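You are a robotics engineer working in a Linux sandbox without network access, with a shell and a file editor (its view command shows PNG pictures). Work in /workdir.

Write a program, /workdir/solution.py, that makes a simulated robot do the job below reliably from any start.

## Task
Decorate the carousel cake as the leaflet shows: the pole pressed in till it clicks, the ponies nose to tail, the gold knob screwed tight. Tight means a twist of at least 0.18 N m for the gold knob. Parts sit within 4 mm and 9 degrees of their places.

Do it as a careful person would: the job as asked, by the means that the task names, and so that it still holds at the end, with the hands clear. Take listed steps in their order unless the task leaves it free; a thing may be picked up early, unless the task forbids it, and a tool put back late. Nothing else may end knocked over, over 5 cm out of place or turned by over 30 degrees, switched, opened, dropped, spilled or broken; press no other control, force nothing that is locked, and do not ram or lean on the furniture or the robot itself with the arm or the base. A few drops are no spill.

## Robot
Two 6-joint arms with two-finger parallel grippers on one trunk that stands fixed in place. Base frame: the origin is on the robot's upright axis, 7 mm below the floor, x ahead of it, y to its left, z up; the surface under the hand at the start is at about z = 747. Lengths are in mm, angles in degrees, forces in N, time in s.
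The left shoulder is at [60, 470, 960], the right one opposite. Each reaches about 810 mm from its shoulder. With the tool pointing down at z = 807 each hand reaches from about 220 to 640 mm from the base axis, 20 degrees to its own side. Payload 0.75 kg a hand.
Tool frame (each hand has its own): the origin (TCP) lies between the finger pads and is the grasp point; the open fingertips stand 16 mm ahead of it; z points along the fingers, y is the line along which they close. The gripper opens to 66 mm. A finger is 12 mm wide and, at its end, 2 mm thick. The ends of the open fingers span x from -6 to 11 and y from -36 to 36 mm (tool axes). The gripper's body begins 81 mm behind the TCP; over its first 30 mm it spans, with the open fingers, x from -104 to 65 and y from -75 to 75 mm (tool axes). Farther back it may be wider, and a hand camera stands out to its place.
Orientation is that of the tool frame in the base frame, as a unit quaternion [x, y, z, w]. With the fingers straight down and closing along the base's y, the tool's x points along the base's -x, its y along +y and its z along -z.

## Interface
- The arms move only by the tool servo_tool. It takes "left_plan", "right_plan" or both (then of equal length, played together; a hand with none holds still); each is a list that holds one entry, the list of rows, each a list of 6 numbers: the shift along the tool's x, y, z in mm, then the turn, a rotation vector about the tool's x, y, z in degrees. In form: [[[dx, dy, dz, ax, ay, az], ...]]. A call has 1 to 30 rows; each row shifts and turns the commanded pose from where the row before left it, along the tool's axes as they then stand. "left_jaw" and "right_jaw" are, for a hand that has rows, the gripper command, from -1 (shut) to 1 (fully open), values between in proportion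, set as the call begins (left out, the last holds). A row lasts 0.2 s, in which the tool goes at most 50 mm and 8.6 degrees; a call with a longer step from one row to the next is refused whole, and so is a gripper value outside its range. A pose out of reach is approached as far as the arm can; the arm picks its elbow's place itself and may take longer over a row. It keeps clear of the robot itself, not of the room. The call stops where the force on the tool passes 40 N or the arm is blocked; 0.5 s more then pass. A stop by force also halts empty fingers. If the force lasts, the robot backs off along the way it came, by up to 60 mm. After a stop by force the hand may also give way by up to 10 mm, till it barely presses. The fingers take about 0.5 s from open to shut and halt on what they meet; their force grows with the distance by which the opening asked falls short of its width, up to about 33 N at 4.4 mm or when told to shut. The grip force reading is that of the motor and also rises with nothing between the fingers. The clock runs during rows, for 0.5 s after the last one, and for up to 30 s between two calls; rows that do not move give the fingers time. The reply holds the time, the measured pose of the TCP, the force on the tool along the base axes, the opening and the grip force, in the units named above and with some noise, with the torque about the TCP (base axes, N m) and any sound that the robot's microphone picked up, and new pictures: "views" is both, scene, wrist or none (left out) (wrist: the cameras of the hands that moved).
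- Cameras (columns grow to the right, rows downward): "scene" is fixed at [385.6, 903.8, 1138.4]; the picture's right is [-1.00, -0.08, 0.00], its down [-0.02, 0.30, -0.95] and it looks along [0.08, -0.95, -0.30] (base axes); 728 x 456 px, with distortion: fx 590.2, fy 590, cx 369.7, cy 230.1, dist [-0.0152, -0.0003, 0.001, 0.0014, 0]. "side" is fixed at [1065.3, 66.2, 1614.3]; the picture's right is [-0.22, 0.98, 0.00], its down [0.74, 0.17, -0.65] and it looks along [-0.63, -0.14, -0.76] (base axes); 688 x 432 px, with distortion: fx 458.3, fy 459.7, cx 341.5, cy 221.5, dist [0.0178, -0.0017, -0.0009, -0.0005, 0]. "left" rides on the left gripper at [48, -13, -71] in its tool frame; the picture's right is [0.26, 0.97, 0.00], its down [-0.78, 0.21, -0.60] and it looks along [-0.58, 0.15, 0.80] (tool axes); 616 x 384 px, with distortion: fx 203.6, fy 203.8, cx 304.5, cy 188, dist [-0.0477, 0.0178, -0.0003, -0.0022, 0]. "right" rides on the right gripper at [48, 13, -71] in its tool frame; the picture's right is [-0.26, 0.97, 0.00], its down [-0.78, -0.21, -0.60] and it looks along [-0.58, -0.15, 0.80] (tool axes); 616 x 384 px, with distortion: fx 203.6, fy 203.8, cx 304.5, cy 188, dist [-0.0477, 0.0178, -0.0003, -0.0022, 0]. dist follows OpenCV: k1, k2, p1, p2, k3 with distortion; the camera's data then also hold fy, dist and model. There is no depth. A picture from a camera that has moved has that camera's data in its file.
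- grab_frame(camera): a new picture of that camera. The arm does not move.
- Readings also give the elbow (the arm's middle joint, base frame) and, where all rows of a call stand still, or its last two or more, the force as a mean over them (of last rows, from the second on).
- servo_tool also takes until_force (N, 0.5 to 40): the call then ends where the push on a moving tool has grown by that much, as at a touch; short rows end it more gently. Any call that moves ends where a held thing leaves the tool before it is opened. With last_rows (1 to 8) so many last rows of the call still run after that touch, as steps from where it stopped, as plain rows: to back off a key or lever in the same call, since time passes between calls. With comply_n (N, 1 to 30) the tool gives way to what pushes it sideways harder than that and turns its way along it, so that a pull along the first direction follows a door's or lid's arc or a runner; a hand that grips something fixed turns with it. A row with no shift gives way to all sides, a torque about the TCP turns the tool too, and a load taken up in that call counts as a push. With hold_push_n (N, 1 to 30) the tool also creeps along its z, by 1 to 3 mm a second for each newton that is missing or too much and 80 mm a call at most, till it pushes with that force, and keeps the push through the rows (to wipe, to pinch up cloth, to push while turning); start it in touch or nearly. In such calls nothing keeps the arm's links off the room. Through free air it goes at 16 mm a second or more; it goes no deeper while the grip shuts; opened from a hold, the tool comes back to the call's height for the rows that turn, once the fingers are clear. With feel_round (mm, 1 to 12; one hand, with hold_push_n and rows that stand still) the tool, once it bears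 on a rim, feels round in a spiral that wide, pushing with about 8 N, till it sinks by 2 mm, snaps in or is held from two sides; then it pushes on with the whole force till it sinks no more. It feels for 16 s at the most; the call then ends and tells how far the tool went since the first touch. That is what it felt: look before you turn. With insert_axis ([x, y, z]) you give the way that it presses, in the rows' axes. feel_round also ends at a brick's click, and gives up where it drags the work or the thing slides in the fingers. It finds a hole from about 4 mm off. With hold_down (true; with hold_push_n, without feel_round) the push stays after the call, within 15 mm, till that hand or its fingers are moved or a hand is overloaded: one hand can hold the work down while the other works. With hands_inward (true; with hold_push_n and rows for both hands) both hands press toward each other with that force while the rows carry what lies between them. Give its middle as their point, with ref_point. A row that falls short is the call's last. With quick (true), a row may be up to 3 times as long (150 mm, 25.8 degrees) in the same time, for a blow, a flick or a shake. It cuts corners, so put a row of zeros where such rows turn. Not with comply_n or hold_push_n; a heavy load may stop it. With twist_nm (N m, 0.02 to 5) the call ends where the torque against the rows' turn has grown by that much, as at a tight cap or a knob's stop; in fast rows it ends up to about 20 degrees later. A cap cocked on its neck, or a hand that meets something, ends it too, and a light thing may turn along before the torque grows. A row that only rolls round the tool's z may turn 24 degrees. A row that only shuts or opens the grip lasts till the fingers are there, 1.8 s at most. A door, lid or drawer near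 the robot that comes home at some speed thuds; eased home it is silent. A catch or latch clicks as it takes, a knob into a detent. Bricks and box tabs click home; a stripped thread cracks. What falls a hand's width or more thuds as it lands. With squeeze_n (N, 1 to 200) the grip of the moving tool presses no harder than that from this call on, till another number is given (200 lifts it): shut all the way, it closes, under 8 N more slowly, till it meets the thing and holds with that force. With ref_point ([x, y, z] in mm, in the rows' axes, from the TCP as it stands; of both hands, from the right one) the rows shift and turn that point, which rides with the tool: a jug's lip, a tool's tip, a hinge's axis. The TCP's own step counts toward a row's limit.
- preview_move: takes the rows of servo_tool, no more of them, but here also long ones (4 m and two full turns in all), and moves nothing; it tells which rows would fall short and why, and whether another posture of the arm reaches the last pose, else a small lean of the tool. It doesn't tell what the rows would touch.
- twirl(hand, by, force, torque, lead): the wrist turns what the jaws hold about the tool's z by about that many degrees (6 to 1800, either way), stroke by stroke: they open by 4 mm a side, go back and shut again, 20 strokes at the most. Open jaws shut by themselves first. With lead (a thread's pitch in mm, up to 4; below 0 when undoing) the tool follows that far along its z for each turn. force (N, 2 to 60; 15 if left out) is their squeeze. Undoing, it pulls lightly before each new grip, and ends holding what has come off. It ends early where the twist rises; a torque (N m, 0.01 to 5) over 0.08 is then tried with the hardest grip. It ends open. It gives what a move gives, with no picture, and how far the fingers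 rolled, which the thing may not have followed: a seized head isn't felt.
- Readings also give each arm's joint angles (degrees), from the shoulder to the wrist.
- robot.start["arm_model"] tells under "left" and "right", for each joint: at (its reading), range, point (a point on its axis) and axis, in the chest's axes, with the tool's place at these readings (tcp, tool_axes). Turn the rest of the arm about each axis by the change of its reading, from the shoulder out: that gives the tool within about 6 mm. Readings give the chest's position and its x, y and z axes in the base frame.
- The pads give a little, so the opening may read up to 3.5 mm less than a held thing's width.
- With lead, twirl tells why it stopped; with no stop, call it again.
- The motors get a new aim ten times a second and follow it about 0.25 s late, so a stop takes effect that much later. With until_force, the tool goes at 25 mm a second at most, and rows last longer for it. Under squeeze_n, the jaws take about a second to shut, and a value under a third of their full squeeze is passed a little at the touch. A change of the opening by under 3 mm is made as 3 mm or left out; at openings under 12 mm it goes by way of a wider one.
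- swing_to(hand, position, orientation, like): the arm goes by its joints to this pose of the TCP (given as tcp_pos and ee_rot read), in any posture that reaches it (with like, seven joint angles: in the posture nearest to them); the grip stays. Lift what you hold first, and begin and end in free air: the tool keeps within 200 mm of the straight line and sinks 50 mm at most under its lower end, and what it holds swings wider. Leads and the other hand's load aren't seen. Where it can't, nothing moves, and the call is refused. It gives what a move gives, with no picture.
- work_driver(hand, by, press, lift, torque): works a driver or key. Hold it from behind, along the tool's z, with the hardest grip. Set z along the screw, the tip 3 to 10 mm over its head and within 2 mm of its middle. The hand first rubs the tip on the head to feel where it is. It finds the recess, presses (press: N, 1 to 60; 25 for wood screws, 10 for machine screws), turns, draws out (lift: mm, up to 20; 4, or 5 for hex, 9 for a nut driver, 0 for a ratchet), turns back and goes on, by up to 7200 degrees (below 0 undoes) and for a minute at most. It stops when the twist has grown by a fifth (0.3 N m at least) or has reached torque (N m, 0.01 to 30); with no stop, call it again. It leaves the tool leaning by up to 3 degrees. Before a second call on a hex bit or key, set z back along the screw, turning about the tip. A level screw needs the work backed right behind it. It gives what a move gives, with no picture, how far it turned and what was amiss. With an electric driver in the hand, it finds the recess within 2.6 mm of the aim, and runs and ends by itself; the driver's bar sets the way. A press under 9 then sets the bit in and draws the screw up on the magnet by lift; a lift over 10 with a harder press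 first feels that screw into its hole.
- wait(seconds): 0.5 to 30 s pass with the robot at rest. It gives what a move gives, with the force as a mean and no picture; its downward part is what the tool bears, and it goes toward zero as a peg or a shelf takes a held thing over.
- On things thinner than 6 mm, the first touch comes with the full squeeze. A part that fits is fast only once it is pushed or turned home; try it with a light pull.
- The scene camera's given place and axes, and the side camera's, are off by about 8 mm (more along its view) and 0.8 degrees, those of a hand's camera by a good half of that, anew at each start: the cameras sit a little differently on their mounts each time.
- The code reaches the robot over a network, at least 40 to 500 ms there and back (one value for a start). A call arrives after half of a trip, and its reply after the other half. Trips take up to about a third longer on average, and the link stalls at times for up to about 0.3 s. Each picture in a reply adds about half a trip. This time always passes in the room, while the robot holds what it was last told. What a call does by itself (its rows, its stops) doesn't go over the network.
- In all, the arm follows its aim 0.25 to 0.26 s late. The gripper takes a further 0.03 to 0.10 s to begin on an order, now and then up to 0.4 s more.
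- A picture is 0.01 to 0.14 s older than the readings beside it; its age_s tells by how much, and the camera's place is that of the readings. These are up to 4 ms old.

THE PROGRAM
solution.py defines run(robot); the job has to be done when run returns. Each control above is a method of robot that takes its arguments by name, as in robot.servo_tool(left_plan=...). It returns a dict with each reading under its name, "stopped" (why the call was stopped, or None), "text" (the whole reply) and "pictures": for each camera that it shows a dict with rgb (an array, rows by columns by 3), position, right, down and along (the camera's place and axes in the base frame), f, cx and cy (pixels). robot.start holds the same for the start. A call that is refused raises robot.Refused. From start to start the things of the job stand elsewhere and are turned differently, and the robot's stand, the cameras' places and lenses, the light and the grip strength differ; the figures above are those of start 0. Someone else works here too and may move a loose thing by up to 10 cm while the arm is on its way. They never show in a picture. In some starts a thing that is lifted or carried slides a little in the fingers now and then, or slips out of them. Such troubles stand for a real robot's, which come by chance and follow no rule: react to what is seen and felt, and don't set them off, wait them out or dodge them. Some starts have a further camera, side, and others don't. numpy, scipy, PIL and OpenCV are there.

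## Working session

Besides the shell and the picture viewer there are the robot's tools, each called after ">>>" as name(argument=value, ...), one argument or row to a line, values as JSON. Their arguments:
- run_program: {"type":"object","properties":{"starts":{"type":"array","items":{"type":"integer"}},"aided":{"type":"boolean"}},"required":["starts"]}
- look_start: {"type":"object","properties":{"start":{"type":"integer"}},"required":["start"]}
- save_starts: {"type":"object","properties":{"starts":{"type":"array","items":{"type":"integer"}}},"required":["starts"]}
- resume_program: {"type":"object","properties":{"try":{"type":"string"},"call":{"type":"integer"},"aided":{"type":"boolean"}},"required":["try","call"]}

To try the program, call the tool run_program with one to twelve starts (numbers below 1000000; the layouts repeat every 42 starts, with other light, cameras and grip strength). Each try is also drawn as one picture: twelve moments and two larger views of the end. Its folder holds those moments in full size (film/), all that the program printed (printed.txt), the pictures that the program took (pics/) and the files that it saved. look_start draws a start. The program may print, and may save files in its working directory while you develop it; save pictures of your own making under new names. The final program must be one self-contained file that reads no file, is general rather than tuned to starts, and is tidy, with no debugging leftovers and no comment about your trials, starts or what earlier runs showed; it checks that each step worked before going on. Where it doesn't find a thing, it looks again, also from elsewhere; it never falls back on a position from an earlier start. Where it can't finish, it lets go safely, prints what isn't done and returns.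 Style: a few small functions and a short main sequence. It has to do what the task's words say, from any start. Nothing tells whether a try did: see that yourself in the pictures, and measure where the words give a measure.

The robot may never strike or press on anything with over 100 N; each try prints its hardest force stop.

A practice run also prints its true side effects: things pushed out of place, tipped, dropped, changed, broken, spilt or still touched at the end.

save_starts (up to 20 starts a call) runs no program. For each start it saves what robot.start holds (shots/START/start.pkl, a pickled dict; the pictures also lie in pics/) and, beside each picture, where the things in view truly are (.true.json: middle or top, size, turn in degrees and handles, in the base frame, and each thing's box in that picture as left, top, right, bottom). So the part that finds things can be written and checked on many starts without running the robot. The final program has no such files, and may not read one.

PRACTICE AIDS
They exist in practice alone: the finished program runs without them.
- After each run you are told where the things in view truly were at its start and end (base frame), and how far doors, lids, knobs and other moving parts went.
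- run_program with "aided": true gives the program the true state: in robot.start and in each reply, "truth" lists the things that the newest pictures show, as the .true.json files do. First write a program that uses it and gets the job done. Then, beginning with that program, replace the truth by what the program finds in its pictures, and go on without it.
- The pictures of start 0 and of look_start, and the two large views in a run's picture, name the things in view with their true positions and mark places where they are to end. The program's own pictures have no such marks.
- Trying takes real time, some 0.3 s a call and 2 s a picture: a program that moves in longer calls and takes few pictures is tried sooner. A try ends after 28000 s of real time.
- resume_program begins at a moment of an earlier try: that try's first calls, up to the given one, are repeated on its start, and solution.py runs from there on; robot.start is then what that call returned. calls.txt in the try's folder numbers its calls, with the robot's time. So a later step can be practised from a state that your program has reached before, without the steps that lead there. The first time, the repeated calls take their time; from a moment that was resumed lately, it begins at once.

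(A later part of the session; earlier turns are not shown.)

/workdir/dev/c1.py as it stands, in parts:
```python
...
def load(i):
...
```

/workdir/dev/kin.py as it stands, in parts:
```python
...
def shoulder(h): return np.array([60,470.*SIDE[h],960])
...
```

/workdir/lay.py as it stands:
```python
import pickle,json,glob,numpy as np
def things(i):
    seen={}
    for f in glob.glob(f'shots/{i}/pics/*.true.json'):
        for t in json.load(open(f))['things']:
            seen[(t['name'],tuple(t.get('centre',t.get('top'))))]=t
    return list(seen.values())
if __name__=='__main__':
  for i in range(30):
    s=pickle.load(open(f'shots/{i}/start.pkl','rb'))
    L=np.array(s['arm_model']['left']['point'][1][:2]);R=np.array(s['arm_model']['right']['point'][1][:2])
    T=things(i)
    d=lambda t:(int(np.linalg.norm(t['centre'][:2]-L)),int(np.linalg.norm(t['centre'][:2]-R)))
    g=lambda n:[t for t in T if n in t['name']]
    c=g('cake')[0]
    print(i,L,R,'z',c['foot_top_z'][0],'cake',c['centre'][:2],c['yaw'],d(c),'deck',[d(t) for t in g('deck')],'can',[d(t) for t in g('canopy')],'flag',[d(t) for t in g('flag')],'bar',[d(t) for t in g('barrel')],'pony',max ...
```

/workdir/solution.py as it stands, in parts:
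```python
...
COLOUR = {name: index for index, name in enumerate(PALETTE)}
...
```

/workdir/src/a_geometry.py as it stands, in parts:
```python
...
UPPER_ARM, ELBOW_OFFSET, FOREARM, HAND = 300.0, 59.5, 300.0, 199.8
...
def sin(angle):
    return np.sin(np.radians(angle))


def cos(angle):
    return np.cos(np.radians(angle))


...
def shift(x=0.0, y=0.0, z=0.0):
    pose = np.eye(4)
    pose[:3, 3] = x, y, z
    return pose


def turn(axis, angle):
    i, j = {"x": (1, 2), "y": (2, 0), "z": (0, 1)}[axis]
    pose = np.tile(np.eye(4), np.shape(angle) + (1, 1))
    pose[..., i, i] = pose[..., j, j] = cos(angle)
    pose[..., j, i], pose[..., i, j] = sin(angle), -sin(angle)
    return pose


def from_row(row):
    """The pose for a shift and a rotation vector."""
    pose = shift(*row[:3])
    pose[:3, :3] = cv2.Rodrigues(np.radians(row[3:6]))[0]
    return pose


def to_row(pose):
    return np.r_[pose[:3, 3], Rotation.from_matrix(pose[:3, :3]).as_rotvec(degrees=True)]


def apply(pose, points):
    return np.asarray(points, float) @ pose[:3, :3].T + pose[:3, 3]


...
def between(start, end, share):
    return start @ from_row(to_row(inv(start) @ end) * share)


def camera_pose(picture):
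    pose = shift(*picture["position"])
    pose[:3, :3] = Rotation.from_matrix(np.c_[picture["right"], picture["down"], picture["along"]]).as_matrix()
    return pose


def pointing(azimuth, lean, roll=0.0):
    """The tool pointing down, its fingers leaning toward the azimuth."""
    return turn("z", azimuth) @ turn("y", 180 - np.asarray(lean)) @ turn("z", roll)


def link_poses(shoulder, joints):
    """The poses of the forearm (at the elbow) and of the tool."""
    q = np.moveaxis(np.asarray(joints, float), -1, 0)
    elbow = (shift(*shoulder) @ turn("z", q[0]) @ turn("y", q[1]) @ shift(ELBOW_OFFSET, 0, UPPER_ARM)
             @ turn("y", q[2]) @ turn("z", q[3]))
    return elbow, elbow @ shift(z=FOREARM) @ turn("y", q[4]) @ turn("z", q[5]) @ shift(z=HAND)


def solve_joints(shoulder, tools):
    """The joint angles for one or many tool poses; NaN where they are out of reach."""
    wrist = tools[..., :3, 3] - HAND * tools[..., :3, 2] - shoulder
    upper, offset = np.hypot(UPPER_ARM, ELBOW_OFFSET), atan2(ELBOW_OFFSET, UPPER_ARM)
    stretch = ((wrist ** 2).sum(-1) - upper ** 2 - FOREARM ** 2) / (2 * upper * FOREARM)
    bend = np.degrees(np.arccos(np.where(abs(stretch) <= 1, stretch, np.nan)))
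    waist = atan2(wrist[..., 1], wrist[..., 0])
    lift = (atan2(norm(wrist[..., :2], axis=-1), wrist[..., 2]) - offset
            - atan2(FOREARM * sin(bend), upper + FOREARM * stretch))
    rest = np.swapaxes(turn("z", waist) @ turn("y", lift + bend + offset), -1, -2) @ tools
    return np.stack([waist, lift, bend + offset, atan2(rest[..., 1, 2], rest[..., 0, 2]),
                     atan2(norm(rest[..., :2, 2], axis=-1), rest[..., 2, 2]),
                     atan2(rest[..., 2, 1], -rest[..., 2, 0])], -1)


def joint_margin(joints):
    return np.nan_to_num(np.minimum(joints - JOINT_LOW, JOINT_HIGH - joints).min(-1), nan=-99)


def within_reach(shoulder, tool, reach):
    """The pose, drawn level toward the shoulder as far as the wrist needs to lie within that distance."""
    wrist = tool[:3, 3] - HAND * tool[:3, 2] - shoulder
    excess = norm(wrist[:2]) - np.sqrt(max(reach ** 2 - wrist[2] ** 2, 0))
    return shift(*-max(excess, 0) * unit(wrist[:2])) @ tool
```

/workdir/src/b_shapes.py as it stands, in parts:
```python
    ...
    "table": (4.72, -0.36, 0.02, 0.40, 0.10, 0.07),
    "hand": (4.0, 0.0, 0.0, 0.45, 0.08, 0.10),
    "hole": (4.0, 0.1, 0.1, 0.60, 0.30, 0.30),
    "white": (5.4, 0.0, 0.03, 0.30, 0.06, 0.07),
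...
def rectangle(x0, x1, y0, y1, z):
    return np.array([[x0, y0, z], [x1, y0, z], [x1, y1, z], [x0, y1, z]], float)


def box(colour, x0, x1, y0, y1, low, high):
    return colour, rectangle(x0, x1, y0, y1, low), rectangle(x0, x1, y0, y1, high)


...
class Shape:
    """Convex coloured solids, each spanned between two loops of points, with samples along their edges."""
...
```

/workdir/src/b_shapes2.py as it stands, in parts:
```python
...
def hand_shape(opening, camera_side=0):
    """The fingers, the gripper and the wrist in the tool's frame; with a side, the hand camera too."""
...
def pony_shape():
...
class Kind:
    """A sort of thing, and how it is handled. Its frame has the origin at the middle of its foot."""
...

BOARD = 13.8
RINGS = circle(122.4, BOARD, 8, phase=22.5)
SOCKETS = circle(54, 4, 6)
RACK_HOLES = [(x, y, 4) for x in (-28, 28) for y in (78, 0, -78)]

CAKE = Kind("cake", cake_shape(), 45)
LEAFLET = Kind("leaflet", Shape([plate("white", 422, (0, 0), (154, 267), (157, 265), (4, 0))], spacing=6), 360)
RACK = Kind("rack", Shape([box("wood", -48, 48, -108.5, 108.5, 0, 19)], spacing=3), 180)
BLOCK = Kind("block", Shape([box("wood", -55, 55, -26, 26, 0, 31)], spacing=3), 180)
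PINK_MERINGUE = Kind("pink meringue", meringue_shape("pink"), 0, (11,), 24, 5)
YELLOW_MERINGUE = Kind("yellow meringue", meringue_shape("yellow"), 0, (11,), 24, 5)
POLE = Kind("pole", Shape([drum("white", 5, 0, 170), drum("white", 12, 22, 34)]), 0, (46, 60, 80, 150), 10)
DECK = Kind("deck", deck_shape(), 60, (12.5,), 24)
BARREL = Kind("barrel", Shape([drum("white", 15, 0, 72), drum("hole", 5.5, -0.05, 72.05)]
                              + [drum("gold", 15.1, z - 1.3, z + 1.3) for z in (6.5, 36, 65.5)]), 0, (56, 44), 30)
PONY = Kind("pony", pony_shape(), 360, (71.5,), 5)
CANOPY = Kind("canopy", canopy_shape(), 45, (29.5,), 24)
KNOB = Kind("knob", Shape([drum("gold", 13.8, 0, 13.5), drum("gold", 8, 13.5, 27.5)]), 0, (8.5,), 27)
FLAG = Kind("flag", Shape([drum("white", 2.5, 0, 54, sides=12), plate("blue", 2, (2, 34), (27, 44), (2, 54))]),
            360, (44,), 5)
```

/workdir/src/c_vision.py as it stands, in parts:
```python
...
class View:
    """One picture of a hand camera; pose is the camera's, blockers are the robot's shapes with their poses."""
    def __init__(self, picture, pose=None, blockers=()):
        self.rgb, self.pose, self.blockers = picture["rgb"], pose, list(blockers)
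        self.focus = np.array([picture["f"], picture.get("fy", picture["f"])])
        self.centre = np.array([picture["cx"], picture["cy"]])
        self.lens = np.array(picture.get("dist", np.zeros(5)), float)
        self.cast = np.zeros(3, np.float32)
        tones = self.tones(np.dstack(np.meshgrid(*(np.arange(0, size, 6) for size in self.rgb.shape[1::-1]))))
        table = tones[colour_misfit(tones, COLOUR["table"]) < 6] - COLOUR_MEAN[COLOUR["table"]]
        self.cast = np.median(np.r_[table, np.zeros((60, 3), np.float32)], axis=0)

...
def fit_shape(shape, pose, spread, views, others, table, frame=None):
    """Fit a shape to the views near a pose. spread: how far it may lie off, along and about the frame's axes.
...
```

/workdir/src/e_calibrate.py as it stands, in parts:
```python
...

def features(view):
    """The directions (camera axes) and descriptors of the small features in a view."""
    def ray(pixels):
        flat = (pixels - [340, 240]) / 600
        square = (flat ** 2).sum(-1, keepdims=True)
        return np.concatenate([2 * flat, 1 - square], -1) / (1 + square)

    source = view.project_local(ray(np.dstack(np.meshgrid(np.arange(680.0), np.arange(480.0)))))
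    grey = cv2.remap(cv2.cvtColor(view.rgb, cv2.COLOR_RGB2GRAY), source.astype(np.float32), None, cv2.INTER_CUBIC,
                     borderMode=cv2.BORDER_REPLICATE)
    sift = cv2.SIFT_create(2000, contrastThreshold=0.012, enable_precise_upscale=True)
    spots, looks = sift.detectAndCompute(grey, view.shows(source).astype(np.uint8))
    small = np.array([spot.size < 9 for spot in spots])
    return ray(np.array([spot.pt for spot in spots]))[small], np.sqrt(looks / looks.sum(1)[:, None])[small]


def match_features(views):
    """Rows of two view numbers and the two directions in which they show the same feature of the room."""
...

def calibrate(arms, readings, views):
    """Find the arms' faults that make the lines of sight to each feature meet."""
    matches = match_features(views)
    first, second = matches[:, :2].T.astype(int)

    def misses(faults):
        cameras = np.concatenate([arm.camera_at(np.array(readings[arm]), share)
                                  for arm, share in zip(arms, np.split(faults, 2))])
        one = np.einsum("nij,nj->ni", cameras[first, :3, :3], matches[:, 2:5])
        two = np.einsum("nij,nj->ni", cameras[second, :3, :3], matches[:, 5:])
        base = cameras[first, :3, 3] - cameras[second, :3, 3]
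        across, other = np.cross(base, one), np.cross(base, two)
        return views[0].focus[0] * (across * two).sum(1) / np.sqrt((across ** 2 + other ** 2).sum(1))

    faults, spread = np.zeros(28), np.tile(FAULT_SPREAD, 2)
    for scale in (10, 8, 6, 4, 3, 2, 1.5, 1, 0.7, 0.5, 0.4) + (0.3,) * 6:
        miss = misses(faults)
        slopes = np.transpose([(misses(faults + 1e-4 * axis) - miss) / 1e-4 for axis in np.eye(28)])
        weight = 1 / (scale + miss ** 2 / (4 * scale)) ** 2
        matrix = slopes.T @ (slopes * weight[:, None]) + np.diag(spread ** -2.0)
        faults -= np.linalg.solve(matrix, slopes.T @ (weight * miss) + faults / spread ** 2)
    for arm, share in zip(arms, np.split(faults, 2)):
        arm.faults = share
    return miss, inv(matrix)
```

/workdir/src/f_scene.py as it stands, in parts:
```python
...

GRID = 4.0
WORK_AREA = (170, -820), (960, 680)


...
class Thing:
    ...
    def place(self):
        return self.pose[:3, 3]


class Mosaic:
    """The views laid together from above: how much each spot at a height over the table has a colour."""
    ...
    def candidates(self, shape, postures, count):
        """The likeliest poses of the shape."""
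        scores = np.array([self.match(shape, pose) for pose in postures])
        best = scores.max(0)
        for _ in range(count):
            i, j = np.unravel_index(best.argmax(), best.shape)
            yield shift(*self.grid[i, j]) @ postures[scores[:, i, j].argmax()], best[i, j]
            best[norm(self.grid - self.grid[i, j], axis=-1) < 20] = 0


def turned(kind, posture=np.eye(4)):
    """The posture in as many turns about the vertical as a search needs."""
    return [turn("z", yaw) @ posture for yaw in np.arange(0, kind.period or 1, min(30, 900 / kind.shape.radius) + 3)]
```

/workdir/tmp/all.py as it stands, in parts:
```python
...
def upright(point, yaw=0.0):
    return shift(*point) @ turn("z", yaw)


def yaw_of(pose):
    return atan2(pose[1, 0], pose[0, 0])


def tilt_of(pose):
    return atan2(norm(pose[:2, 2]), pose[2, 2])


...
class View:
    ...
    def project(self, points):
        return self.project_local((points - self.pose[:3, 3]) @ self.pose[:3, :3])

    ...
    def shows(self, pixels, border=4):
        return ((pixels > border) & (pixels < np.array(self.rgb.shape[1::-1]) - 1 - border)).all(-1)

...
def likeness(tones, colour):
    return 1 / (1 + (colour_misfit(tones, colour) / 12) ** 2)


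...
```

```bash
cd /workdir && python - <<'E'
p='src/a_geometry.py';s=open(p).read()
s=s.replace('''def link_poses(shoulder, joints):
    """The poses of the forearm (at the elbow) and of the tool."""''','''def link_poses(joints):
    """The poses of the forearm (at the elbow) and of the tool, seen from the shoulder."""''')
s=s.replace('''    elbow = (shift(*shoulder) @ turn("z", q[0]) @ turn("y", q[1]) @ shift(ELBOW_OFFSET, 0, UPPER_ARM)
             @ turn("y", q[2]) @ turn("z", q[3]))''','''    elbow = turn("z", q[0]) @ turn("y", q[1]) @ shift(ELBOW_OFFSET, 0, UPPER_ARM) @ turn("y", q[2]) @ turn("z", q[3])''')
s=s.replace("def solve_joints(shoulder, tools):","def solve_joints(tools):").replace("tools[..., :3, 2] - shoulder","tools[..., :3, 2]")
s=s.replace("def within_reach(shoulder, tool, reach):","def within_reach(tool, reach):").replace("tool[:3, 2] - shoulder","tool[:3, 2]")
open(p,'w').write(s)

p='src/b_shapes.py';s=open(p).read()
s=s.replace('''    "hole": (4.0''','''    "finger": (4.0, 0.0, 0.04, 0.45, 0.08, 0.10),
    "hole": (4.0''').replace('"hand": (4.0, 0.0, 0.0,','"hand": (4.0, 0.0, 0.04,')
open(p,'w').write(s)

p='src/c_vision.py';s=open(p).read()
s=s.replace('np.array([picture["cx"], picture["cy"]])','np.array([picture["cx"], picture["cy"]]) - 0.5')
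open(p,'w').write(s)

p='src/b_shapes2.py';s=open(p).read()
s=s.replace('''BOARD = 13.8
''','''FINGERTIPS = Shape([("finger", rectangle(-3, 7.5, side * 33, side * 35.5, 16),
                     rectangle(-5.7, 10.2, side * 33, side * 38.2, 8)) for side in (-1, 1)], spacing=0.7)
FOREARM_SHAPE = Shape([box("hand", -30, 30, -35, 35, -30, FOREARM + 25)], spacing=15)
BOARD = 13.8
''')
s=s.replace('PONY = Kind("pony", pony_shape(), 360, (71.5,), 5)','PINK_PONY = Kind("pink pony", pony_shape(), 360, (71.5,), 5)\nWHITE_PONY = Kind("white pony", pony_shape(), 360, (71.5,), 5)')
open(p,'w').write(s)
E
cat > src/d_arm.py <<'E'


# ---------------------------------------------------------------- one arm

HOME = np.array([0.0, -25, 115, 0, 75, 0])
JOINT_PLAY = np.array([0.15, 0.6, 0.25, 0.03, 0.03, 0.03])
LEAST_STEP = 0.09
# How far off the camera's mount (6), the shoulder's mount (6), the joints' zeros (6) and their sag (4) may be.
FAULT_SPREAD = np.array([6, 6, 10, 0.6, 0.6, 0.6, 1.5, 1.5, 1.5, 0.3, 0.3, 0.01, 1, 1, 1, 3, 3, 3, 0.5, 0.5, 0.5, 0.5])


class Trouble(Exception):
    """A step did not work."""


def joint_error(faults, joints):
    _, lift, bend, roll, pitch, _ = np.moveaxis(joints, -1, 0)
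    forearm = sin(lift + bend)
    loads = [sin(lift + 11) + 0.6 * forearm - 1.2, forearm - 1, forearm * sin(roll) * sin(pitch),
             forearm * cos(roll) * cos(pitch) + cos(lift + bend) * sin(pitch)]
    error = np.zeros_like(joints) + faults[12:18]
    error[..., 1:5] += faults[18:] * np.stack(loads, -1)
    return error


def stretch(start, end, length, angle):
    """Even steps of the joints, in none of which the tool goes or turns farther than that."""
    poses = link_poses(np.linspace(start, end, 9))[1]
    rows = np.array([to_row(inv(a) @ b) for a, b in zip(poses, poses[1:])])
    steps = 8 * max(norm(rows[:, :3], axis=1).max() / length, norm(rows[:, 3:], axis=1).max() / angle)
    return list(np.linspace(start, end, int(steps) + 2)[1:])


class Arm:
    """Moves one arm in true joint angles, allowing for the faults of its readings and the play in its joints."""

    def __init__(self, robot, name, side):
        self.robot, self.name, self.side = robot, name, side
        self.shoulder, self.tips = shift(60, 470 * side, 960), np.eye(4)
        self.faults, self.lead = 0 * FAULT_SPREAD, np.zeros(6)
        self.held, self.grip = None, None   # the thing in the hand, and its pose in the tool's frame
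        self.note(robot.start)
        self.mount = inv(self.shoulder @ link_poses(self.reading)[1]) @ camera_pose(robot.start["pictures"][name])

    def note(self, reply):
        pose = shift(*reply[f"{self.name}_tcp_pos"])
        pose[:3, :3] = Rotation.from_quat(reply[f"{self.name}_ee_rot"]).as_matrix()
        self.read_pose(pose)
        self.opening, self.reply = reply[f"{self.name}_grip_width"], reply

    def read_pose(self, pose):
        self.reading = solve_joints(within_reach(inv(self.shoulder) @ pose, 605.5))

    def camera_at(self, reading, faults):
        flange = link_poses(reading + joint_error(faults, reading))[1]
        return self.shoulder @ from_row(faults[6:]) @ flange @ self.mount @ from_row(faults)

    @property
    def stand(self):
        return self.shoulder @ from_row(self.faults[6:])

    @property
    def joints(self):
        return self.reading + joint_error(self.faults, self.reading)

    @property
    def tool(self):
        return self.tool_at(self.joints)

    def tool_at(self, joints):
        return self.stand @ link_poses(joints)[1] @ self.tips

    def solve(self, tools):
        return solve_joints(inv(self.stand) @ tools @ inv(self.tips))

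    def solve_nearest(self, tool, reach=603):
        return solve_joints(within_reach(inv(self.stand) @ tool @ inv(self.tips), reach))

    def bodies(self, joints, opening, camera=True):
        return [(hand_shape(round(opening), self.side * camera), self.tool_at(joints)),
                (FOREARM_SHAPE, self.stand @ link_poses(joints)[0])]

    def send(self, rows, **options):
        for first in range(0, len(rows), 30):
            plan = [np.round(rows[first:first + 30], 4).tolist()]
            self.note(self.robot.servo_tool(**{f"{self.name}_plan": plan}, **options))
            if self.reply["stopped"]:
                self.lead = np.zeros(6)
                return False
        return True

    def follow(self, path, touching=False, **options):
        """Go through these joint angles, the command leading each joint by its play. False if it was stopped."""
        path = np.vstack([self.reading, path - joint_error(self.faults, np.array(path))])
        commands, lead = [self.reading + self.lead], np.clip(self.lead, -JOINT_PLAY, JOINT_PLAY)
        for joints, step in zip(path[1:], np.diff(path, axis=0)):
            lead = np.where(abs(step) > LEAST_STEP, JOINT_PLAY * np.sign(step), lead)
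            commands += stretch(commands[-1], joints + lead, 48, 8.3)
        poses = link_poses(commands)[1]
        if not self.send([to_row(inv(a) @ b) for a, b in zip(poses, poses[1:])], **options):
            return False
        self.lead = commands[-1] - self.reading
        if not touching:
            self.lead = np.clip(self.lead, -JOINT_PLAY, JOINT_PLAY)
        return True

    def sweep(self, waypoints, **options):
        """Go by the joints from waypoint to waypoint, slowing down at each."""
        path = [self.joints]
        for joints in waypoints:
            path += stretch(path[-1], joints, 38, 7)
            path.insert(-1, 0.25 * path[-2] + 0.75 * joints)
        return self.follow(path[1:], **options)

    def glide(self, goal, step=15.0, **options):
        """Take the tool straight to a pose."""
        row = to_row(inv(self.tool) @ goal)
        shares = np.linspace(0, 1, int(max(norm(row[:3]), 2.5 * norm(row[3:])) / step) + 2)[1:]
        return self.follow([self.solve_nearest(between(self.tool, goal, share)) for share in shares], **options)

    def jaw(self, opening):
        return {f"{self.name}_jaw": float(np.clip(opening / 33 - 1, -1, 1))}

    def snap(self):
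        picture = self.robot.grab_frame(camera=self.name)["pictures"][self.name]
        self.read_pose(camera_pose(picture) @ inv(self.mount))
        return View(picture, self.camera_at(self.reading, self.faults), self.bodies(self.joints, self.opening, False))
E
python - <<'E'
p='/workdir/src/e_calibrate.py';s=open(p).read()
a=s.index("def calibrate")
s=s[:a]+'''def calibrate(arms, readings, views):
    """Find the arms' faults that make the lines of sight to each feature meet; readings and views go by arm."""
    matches = match_features(sum(views, []))
    first, second = matches[:, :2].T.astype(int)

    def misses(faults):
        cameras = np.concatenate(list(map(Arm.camera_at, arms, readings, np.split(faults, 2))))
        one = np.einsum("nij,nj->ni", cameras[first, :3, :3], matches[:, 2:5])
        two = np.einsum("nij,nj->ni", cameras[second, :3, :3], matches[:, 5:])
        base = cameras[first, :3, 3] - cameras[second, :3, 3]
        across, other = np.cross(base, one), np.cross(base, two)
        return views[0][0].focus[0] * (across * two).sum(1) / np.sqrt((across ** 2 + other ** 2).sum(1))

    spread = np.tile(FAULT_SPREAD, 2)
    faults = 0 * spread
    for scale in (10, 8, 6, 4, 3, 2, 1.5, 1, 0.7, 0.5, 0.4) + (0.3,) * 6:
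        miss = misses(faults)
        slopes = np.transpose([(misses(faults + 1e-4 * axis) - miss) / 1e-4 for axis in np.eye(len(faults))])
        weight = 1 / (scale + miss ** 2 / (4 * scale)) ** 2
        matrix = slopes.T @ (slopes * weight[:, None]) + np.diag(spread ** -2.0)
        faults -= np.linalg.solve(matrix, slopes.T @ (weight * miss) + faults / spread ** 2)
    return np.split(faults, 2)


def adopt_faults(arm, faults, readings, views):
    """Take on the faults, measure where the fingertips are, and give the views their true poses."""
    for view in views:
        view.pose, view.blockers = arm.mount @ from_row(faults), []
    arm.faults, arm.tips = faults, fit_shape(FINGERTIPS, np.eye(4), [1, 1, 2, 0, 0, 0], views, [], -1e4)[0]
    for view, reading in zip(views, readings):
        view.pose = arm.camera_at(reading, faults)
        view.blockers = arm.bodies(reading + joint_error(faults, reading), arm.opening, False)


def survey(arms):
    """Look over the table with both hands from high up, calibrate them, and give the views."""
    readings, views = np.zeros((2, len(SURVEY), 6)), [[], []]
    for arm in arms[::-1]:
        arm.sweep([HOME])
    for index, arm in enumerate(arms):
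        for number, (x, y, z, azimuth, lean) in enumerate(SURVEY):
            arm.sweep([arm.solve(shift(x, arm.side * y - 60, z) @ pointing(arm.side * azimuth, lean))])
            views[index].append(arm.snap())
            readings[index, number] = arm.reading
        arm.sweep([HOME])
    for share in zip(arms, calibrate(arms, readings, views), readings, views):
        adopt_faults(*share)
    return sum(views, [])
'''
s=s.replace('''def features(view)''','''# Place of the tool, azimuth and lean, mirrored for the right hand.
SURVEY = [(250, 80, 1020, 0, 3), (330, 180, 1000, -35, 25), (450, 100, 1010, -30, 0), (470, 210, 1010, -105, 10),
          (520, 300, 1010, 0, -10), (400, 230, 1010, 75, 12), (520, 480, 1000, -10, -5), (470, 560, 1000, -80, 25),
          (330, 330, 1040, -40, 48), (250, 380, 1010, 5, 3)]


def features(view)''')
open(p,'w').write(s)
E
cat > /tmp/t.py <<'E'
import sys;sys.path.insert(0,'/workdir')
from dev.lib import *
class R: pass
r=R();r.start=pickle.load(open('/workdir/shots/0/start.pkl','rb'))
for a in [Arm(r,'left',1),Arm(r,'right',-1)]:
    q0=HOME
    for x,y,z,az,l in SURVEY:
        q=a.solve(shift(x,a.side*y-60,z)@pointing(a.side*az,l));P=np.concatenate([apply(p,s.points) for k in stretch(q0,q,20,5) for s,p in a.bodies(k,66)]);q0=q
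        print(q,joint_margin(q).round(),P[:,2].min().round(),P[P[:,2]<1040,0].max(initial=0).round())
E
python /tmp/t.py
```

```text
[-68.25  25.98  60.98   2.79  91.93 -68.13] 28.0 1004.0 358.0
[-56.34   2.43 102.28  11.2   52.36 -26.39] 40.0 982.0 366.0
numpy/linalg/_linalg.py:2431: RuntimeWarning: invalid value encountered in det
  r = _umath_linalg.det(a, signature=signature)
Traceback (most recent call last):
  File "/tmp/t.py", line 8, in <module>
    q=a.solve(shift(x,a.side*y-60,z)@pointing(a.side*az,l));P=np.concatenate([apply(p,s.points) for k in stretch(q0,q,20,5) for s,p in a.bodies(k,66)]);q0=q
                                                                                                         ~~~~~~~^^^^^^^^^^^
  File "/workdir/tmp/all.py", line 544, in stretch
    rows = np.array([to_row(inv(a) @ b) for a, b in zip(poses, poses[1:])])
                     ~~~~~~^^^^^^^^^^^^
  File "/workdir/tmp/all.py", line 66, in to_row
    return np.r_[pose[:3, 3], Rotation.from_matrix(pose[:3, :3]).as_rotvec(degrees=True)]
                              ~~~~~~~~~~~~~~~~~~~~^^^^^^^^^^^^^^
  File "scipy/spatial/transform/_rotation.pyx", line 1159, in scipy.spatial.transform._rotation.Rotation.from_matrix
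numpy.linalg.LinAlgError: SVD did not converge
```

```bash
cd /workdir && sed -i 's/(450, 100, 1010, -30, 0)/(410, 140, 1000, -40, 4)/; s/(520, 300, 1010, 0, -10)/(480, 320, 1000, 0, -8)/; s/(400, 230, 1010, 75, 12)/(400, 240, 1010, 70, 12)/' src/e_calibrate.py && python /tmp/t.py
```

```text
[-68.25  25.98  60.98   2.79  91.93 -68.13] 28.0 1004.0 358.0
[-56.34   2.43 102.28  11.2   52.36 -26.39] 40.0 982.0 366.0
[-48.31  32.34  54.28   0.58  89.42  -8.3 ] 28.0 984.0 459.0
[-34.36  31.75  53.87  -9.43  91.03  70.19] 28.0 984.0 529.0
[-25.12  28.3   61.34  -3.42  97.6  -25.36] 22.0 983.0 542.0
[ -45.28   21.06   71.45   10.85   92.63 -115.27] 27.0 983.0 513.0
[-6.34 24.88 66.66  0.32 93.45  3.66] 27.0 983.0 559.0
[ 15.97  11.38  90.4  -25.13  81.83 100.4 ] 38.0 974.0 564.0
[-33.79 -30.82 135.18  -9.81  28.15  12.84] 16.0 984.0 517.0
[-40.04 -22.76 122.38   2.17  78.27 -45.44] 37.0 985.0 356.0
[61.45  3.53 93.4  -2.66 81.64 61.81] 38.0 1004.0 360.0
[ 42.12 -14.44 120.75  -3.98  48.92   9.07] 37.0 982.0 366.0
[37.57 14.03 83.12  0.17 78.86 -2.46] 41.0 984.0 459.0
[ 21.67  18.46  75.16   9.97  85.28 -84.06] 35.0 984.0 529.0
[11.36 19.83 74.79  1.57 93.22 11.34] 27.0 983.0 542.0
[ 32.69   6.04  92.9  -11.77  83.86 104.24] 36.0 983.0 511.0
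[ -7.99  25.28  66.03  -1.55  93.45 -18.02] 27.0 984.0 559.0
[ -30.53   20.65   76.76   23.33   91.73 -111.71] 28.0 972.0 563.0
[ -5.64 -37.82 139.31  43.9   50.03 -66.11] 22.0 990.0 518.0
[  9.77 -33.49 129.9   -0.77  80.69  14.87] 27.0 984.0 356.0
```

```bash
cd /workdir && python - <<'E'
p='src/f_scene.py';s=open(p).read()
s=s.replace("postures[scores[:, i, j].argmax()], best[i, j]","postures[scores[:, i, j].argmax()]")
s=s.replace("GRID = 4.0\n","GRID = 4.0\nCLEARLY_SEEN = 0.5\n")
s+='''

class Scene:
    """Where the table and the things on it are."""

    def __init__(self):
        self.things, self.table = [], 742.0

    def __getitem__(self, kind):
        return next(thing for thing in self.things if thing.kind is kind)

    def bodies(self, *but):
        return [(thing.kind.shape, thing.pose) for thing in self.things if thing not in but]

    def move(self, thing, pose):
        """Give a thing a new pose; what stands on it goes along."""
        for other in self.things:
            if other.base is thing:
                self.move(other, pose @ inv(thing.pose) @ other.pose)
        thing.pose = pose

    def best_fit(self, kind, poses, spread, views, but=None):
        """Of the fits that begin at these poses, the one that the views bear out best, and how well."""
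        fits = [fit_shape(kind.shape, pose, spread, views, self.bodies(but), self.table) for pose in poses]
        return max(fits, key=lambda fit: fit[1])[:2]

    def search_table(self, kind, views, area=WORK_AREA, but=None):
        mosaic = Mosaic(views, self.bodies(but), self.table, *area)
        spread = [5, 5, 1.5 if self.things else 8, 0, 0, 5 * bool(kind.period)]
        return self.best_fit(kind, mosaic.candidates(kind.shape, turned(kind), 3), spread, views, but)

    def search_holes(self, kind, holder, holes, views, but=None):
        poses = [holder.pose @ upright(hole, yaw + 30) for hole in holes for yaw in np.arange(0, kind.period or 1, 60)]
        return self.best_fit(kind, poses, [1.5, 1.5, 1, 2.5, 2.5, 20 * bool(kind.period)], views, but)


def is_pink(pony, views):
    """Whether the sugar of the pony at this pose is pink rather than white."""
    spots = apply(pony, [[(-11, 0, 41), (8, 0, 38), (11, 0, 49), (15, 0, 55)]])
    tones = np.concatenate([view.tones(view.project(spots))[view.shows(view.project(spots))] for view in views])
    return np.average(tones[:, 1] - tones[:, 2], weights=likeness(tones, COLOUR["sugar"]) ** 2)
'''
open(p,'w').write(s)
p='src/b_shapes2.py';s=open(p).read()
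s=s.replace("for y in (78, 0, -78)]\n","for y in (78, 0, -78)]\nPOLE_HOLES, FLAG_HOLES = [(-28, 0, 9), (28, 0, 9)], [(-28, 0, 4), (28, 0, 4)]\n")
open(p,'w').write(s)
E
cat > dev/c1.py <<'E'
import sys,os;sys.path.insert(0,'.')
from dev.lib import *
class R: pass
def load(i):
    s,pics=pickle.load(open(f'data/survey_{i}.pkl','rb'));r=R();r.start=s
    arms=[Arm(r,'left',1),Arm(r,'right',-1)];n=len(pics)//2;rd=np.zeros((2,n,6));V=[[],[]]
    for k,p in enumerate(pics): a=arms[k//n];a.read_pose(camera_pose(p)@inv(a.mount));rd[k//n,k%n]=a.reading;V[k//n].append(View(p))
    if not os.path.exists(f'data/cal_{i}.npy'): np.save(f'data/cal_{i}.npy',calibrate(arms,rd,V))
    for x in zip(arms,np.load(f'data/cal_{i}.npy'),rd,V): adopt_faults(*x)
    return arms,sum(V,[])
E
rm data/cal_*
cat > dev/f1.py <<'E'
import sys;sys.path.insert(0,'.')
from dev.c1 import *
from lay import things as truth
for i in map(int,sys.argv[1:]):
    arms,V=load(i);TR=truth(i);S=Scene();t=time.time();se=[];er=[]
    for kind in [CAKE,LEAFLET,DECK,CANOPY,RACK,BLOCK,BARREL,KNOB]+[PINK_MERINGUE]*4+[YELLOW_MERINGUE]*4:
        P,seen=S.search_table(kind,V);S.things.append(Thing(kind,P));S.table=S[CAKE].place[2];se.append(seen)
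        er+=[P[:3,3]-[*x['centre'][:2],x['foot_top_z'][0]] for x in TR if kind.name in x['name'] and norm(P[:2,3]-x['centre'][:2])<15]
    print('START',i,np.array(se),np.mean(er,0),np.std(er,0),[a.tips[:3,3] for a in arms]);print('  z',np.array([t.place[2]-S.table for t in S.things]));o=[]
    for h in RACK_HOLES:
        P,seen=S.search_holes(PINK_PONY,S[RACK],[h],V);S.things.append(Thing(PINK_PONY if is_pink(P,V)>.15 else WHITE_PONY,P,S[RACK]));o.append('%.2f %4.0f %.0f %5.2f|'%(seen,yaw_of(P),tilt_of(P),is_pink(P,V)))
    print('  ',*o)
    for k,h in((POLE,POLE_HOLES),(FLAG,FLAG_HOLES)):
        P,seen=S.search_holes(k,S[BLOCK],h,V);S.things.append(Thing(k,P,S[BLOCK]));print('  ',k.name,'%.2f %.0f %.1f'%(seen,yaw_of(P),tilt_of(P)),(inv(S[BLOCK].pose)@P)[:3,3],[x['yaw'] for x in TR if k.name in x['name']],end='')
    print('   %.1f'%(time.time()-t));pickle.dump([(t.kind.name,t.pose) for t in S.things],open(f'data/scene_{i}.pkl','wb'))
E
export OMP_NUM_THREADS=1; python dev/f1.py 0 1 2 3 4 5 > tmp/1.txt & python dev/f1.py 6 7 8 9 10 11 > tmp/2.txt; wait; cat tmp/1.txt tmp/2.txt
```

```text
START 0 [0.67 0.85 0.9  0.93 0.81 0.88 0.74 0.96 0.93 0.93 0.9  0.89 0.96 0.92 0.9  0.9 ] [ 2.5  -4.08  3.35] [2.24 1.03 0.73] [array([ 0.41, -0.  ,  0.17]), array([-0.09,  0.81,  0.84])]
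  z [0.   3.44 1.95 1.1  0.78 1.93 0.64 2.32 1.92 0.58 1.85 1.47 1.26 1.29 2.28 2.35]
   0.87  -99 3  0.23| 0.85  -99 3  0.25| 0.87  -99 3 -0.01| 0.84  -99 4 -0.01| 0.89  -99 3  0.29| 0.89  -99 3 -0.01|
   pole 0.92 31 0.5 [-27.99  -0.08   8.15] []   flag 0.89 -90 3.1 [27.94 -0.1   4.99] [-89.0]   31.9
START 1 [0.67 0.82 0.93 0.95 0.8  0.91 0.91 0.94 0.92 0.95 0.91 0.86 0.95 0.95 0.94 0.5 ] [-5.51  0.33 -0.18] [0.39 0.38 0.86] [array([0.65, 0.45, 0.06]), array([0.62, 0.36, 0.96])]
  z [ 0.   -0.53  0.35  1.98 -0.43  0.82  0.26 -0.26  2.07  2.11  1.27  0.77  2.23  1.8   1.99  0.05]
   0.88  -81 3  0.40| 0.89  -82 3  0.43| 0.92  -82 3 -0.01| 0.84  -82 4 -0.00| 0.88  -82 3  0.47| 0.87  -82 3 -0.02|
   pole 0.94 31 0.3 [-27.51   0.68   8.22] []   flag 0.81 -86 4.2 [27.04 -0.41  4.79] [-89.0]   31.3
START 2 [0.74 0.85 0.94 0.96 0.82 0.92 0.89 0.49 0.95 0.95 0.84 0.84 0.96 0.95 0.94 0.47] [ 3.17  0.53 -0.77] [1.98 0.77 0.73] [array([ 0.94, -0.21,  0.63]), array([0.97, 0.18, 0.86])]
  z [ 0.    1.78  0.47  0.78  0.39 -0.15  0.06  2.26  2.    2.06  1.33  1.64  2.01  1.52  1.13  0.96]
   0.90  -91 3  0.45| 0.90  -92 3  0.49| 0.93  -91 3 -0.03| 0.94  -92 3 -0.03| 0.93  -92 3  0.50| 0.91  -92 3 -0.04|
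   pole 0.96 -173 0.3 [28.   -0.28  8.82] []   flag 0.95 -113 3.4 [-28.3   -0.13   4.91] [-113.0]   31.5
START 3 [0.69 0.82 0.89 0.93 0.81 0.88 0.93 0.93 0.93 0.91 0.91 0.89 0.97 0.97 0.95 0.79] [-2.12  1.94  1.45] [0.81 1.   1.38] [array([ 0.8 , -0.14,  1.59]), array([1.  , 0.35, 0.5 ])]
  z [ 0.    0.53 -0.11  0.83  0.72 -0.26  0.25 -0.62  3.37  2.9   2.33  2.76  2.93  3.21  2.5   0.38]
   0.85  -92 3  0.53| 0.89  -94 3  0.53| 0.89  -94 3 -0.02| 0.88  -94 3 -0.00| 0.88  -93 3  0.54| 0.90  -94 3 -0.04|
   pole 0.96 53 0.5 [-28.43  -0.15   8.61] []   flag 0.92 -66 2.2 [29.63 -0.15  4.7 ] [-68.0]   31.8
START 4 [0.65 0.81 0.91 0.93 0.75 0.89 0.84 0.96 0.91 0.9  0.9  0.84 0.95 0.94 0.92 0.84] [ 1.43 -1.74  2.37] [0.34 1.02 0.6 ] [array([0.97, 0.09, 0.13]), array([ 1.  , -1.29, -1.18])]
  z [0.   3.09 0.43 1.01 0.76 1.03 0.89 0.38 1.13 0.69 1.75 1.88 1.9  1.75 1.69 2.27]
   0.85  -92 4  0.35| 0.81  -91 4  0.44| 0.80  -93 4  0.01| 0.84  -92 4  0.02| 0.81  -92 3  0.46| 0.81  -92 4  0.01|
   pole 0.93 -169 0.2 [28.14  0.01  8.66] []   flag 0.96 -108 3.3 [-28.23   0.23   4.  ] [-109.0]   32.3
START 5 [0.67 0.77 0.85 0.88 0.81 0.81 0.87 0.86 0.91 0.9  0.89 0.81 0.95 0.95 0.94 0.89] [ 1.65 -3.04 -3.27] [2.1  1.28 1.29] [array([-0.24, -0.53, -0.09]), array([0.6, 1.4, 2.1])]
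  z [ 0.    0.7  -0.12  2.47  0.15  0.47  1.3   1.38  1.41  3.65  1.12  1.61  3.2   2.45  2.96  3.19]
   0.83  -93 3  0.37| 0.82  -94 3  0.37| 0.85  -93 4 -0.03| 0.79  -93 3 -0.03| 0.85  -94 3  0.43| 0.88  -94 3 -0.02|
   pole 0.90 50 0.6 [-27.99  -0.24   9.27] []   flag 0.90 -70 3.9 [27.49  0.02  5.61] [-70.0]   31.1
START 6 [0.72 0.8  0.97 0.94 0.77 0.85 0.89 0.95 0.9  0.9  0.87 0.91 0.96 0.94 0.94 0.85] [ 6.35  5.21 -1.38] [1.82 0.86 1.06] [array([1.06, 0.43, 0.81]), array([0.42, 0.22, 2.1 ])]
  z [ 0.    2.35 -0.24  0.76  0.19 -0.41 -0.06 -0.53  2.06  2.    2.06  2.12  2.27  2.41  2.27  1.1 ]
   0.84  -93 3  0.33| 0.88  -92 3  0.34| 0.87  -93 3  0.02| 0.84  -93 3  0.01| 0.86  -93 3  0.40| 0.89  -92 3 -0.01|
   pole 0.91 46 0.1 [-27.66  -0.34   8.83] []   flag 0.93 -77 4.3 [27.51 -0.3   5.06] [-74.0]   31.0
START 7 [0.7  0.87 0.93 0.92 0.78 0.9  0.9  0.85 0.92 0.91 0.89 0.88 0.97 0.94 0.95 0.92] [-1.54  2.12 -0.86] [0.8  0.53 1.48] [array([ 0.85, -0.09,  0.87]), array([ 1.02, -0.08, -0.19])]
  z [ 0.   -0.36 -0.65  0.64  1.24 -0.49  0.83 -1.25  3.59  3.36  2.86  3.29  3.33  3.48  2.66  1.95]
   0.86  -84 3  0.44| 0.86  -84 3  0.43| 0.83  -84 3 -0.04| 0.88  -85 3 -0.01| 0.88  -84 3  0.44| 0.89  -84 3 -0.03|
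   pole 0.97 28 0.2 [-28.08  -0.27   7.96] []   flag 0.91 -92 1.8 [29.56 -0.48  5.14] [-93.0]   29.7
START 8 [0.7  0.8  0.88 0.93 0.75 0.84 0.86 0.49 0.91 0.88 0.87 0.85 0.96 0.94 0.86 0.42] [-2.91 -2.71  5.15] [0.92 0.36 1.31] [array([ 0.42, -0.22, -0.42]), array([ 0.42,  0.1 , -1.45])]
  z [ 0.    1.42  0.81 -1.06  1.53 -0.2   1.71  2.93  1.7   1.88  1.94  0.97  3.87  2.06  3.59  1.25]
   0.87  -83 3  0.49| 0.89  -84 3  0.45| 0.85  -83 3 -0.02| 0.88  -82 3  0.00| 0.85  -84 3  0.48| 0.89  -83 3 -0.02|
   pole 0.97 54 0.4 [-27.71   0.39   8.29] []   flag 0.96 -67 2.7 [27.88 -0.09  5.36] [-66.0]   31.6
START 9 [0.68 0.87 0.96 0.92 0.81 0.89 0.88 0.94 0.93 0.9  0.88 0.87 0.95 0.89 0.9  0.78] [-3.26 -6.73  1.75] [2.95 1.27 0.73] [array([ 0.48, -0.03, -2.51]), array([0.52, 0.33, 0.43])]
  z [ 0.    1.95  1.48  1.17  0.04  0.91 -0.66  0.9   1.53  1.04  1.57  1.2   0.22  1.26  1.46  0.46]
   0.89  -94 4  0.52| 0.88  -93 3  0.50| 0.87  -94 3 -0.04| 0.89  -94 4 -0.00| 0.91  -94 3  0.51| 0.91  -94 3 -0.02|
   pole 0.98 3 0.3 [-28.06   0.37   8.84] []   flag 0.94 -118 2.4 [28.33 -0.43  5.3 ] [-117.0]   32.1
START 10 [0.67 0.86 0.9  0.94 0.78 0.89 0.87 0.95 0.95 0.92 0.89 0.78 0.97 0.95 0.95 0.95] [-5.72  1.39 -2.75] [1.59 0.87 1.21] [array([0.71, 0.16, 2.2 ]), array([ 0.99, -0.43,  0.52])]
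  z [ 0.   -2.3  -0.6   0.8  -0.36 -1.17 -0.16  0.19  2.59  2.25  1.78  0.6   3.35  2.77  2.24  2.35]
   0.87  -89 3  0.50| 0.93  -88 3  0.46| 0.93  -89 3 -0.05| 0.87  -89 3 -0.03| 0.88  -89 3  0.50| 0.94  -88 3 -0.04|
   pole 0.93 35 0.3 [-28.32   0.11   9.18] []   flag 0.92 -85 2.6 [28.55 -0.21  4.57] [-86.0]   31.8
START 11 [0.72 0.84 0.94 0.92 0.8  0.92 0.91 0.94 0.95 0.95 0.93 0.92 0.95 0.98 0.95 0.85] [ 2.54 -5.36  1.46] [3.54 1.65 0.69] [array([ 0.92,  0.15, -0.64]), array([ 0.82, -0.2 ,  2.85])]
  z [ 0.    1.28  1.32  0.87 -0.11  0.47 -0.32  0.44  0.99  0.79  1.49  0.53  1.01  0.54  2.71  2.07]
   0.89  -89 3  0.51| 0.92  -89 3  0.48| 0.90  -89 4 -0.05| 0.84  -88 4 -0.02| 0.90  -89 3  0.49| 0.90  -89 3 -0.05|
   pole 0.96 -164 0.1 [27.96  0.74  7.52] []   flag 0.76 -105 1.1 [-30.38   0.85   4.97] [-103.0]   31.1
```

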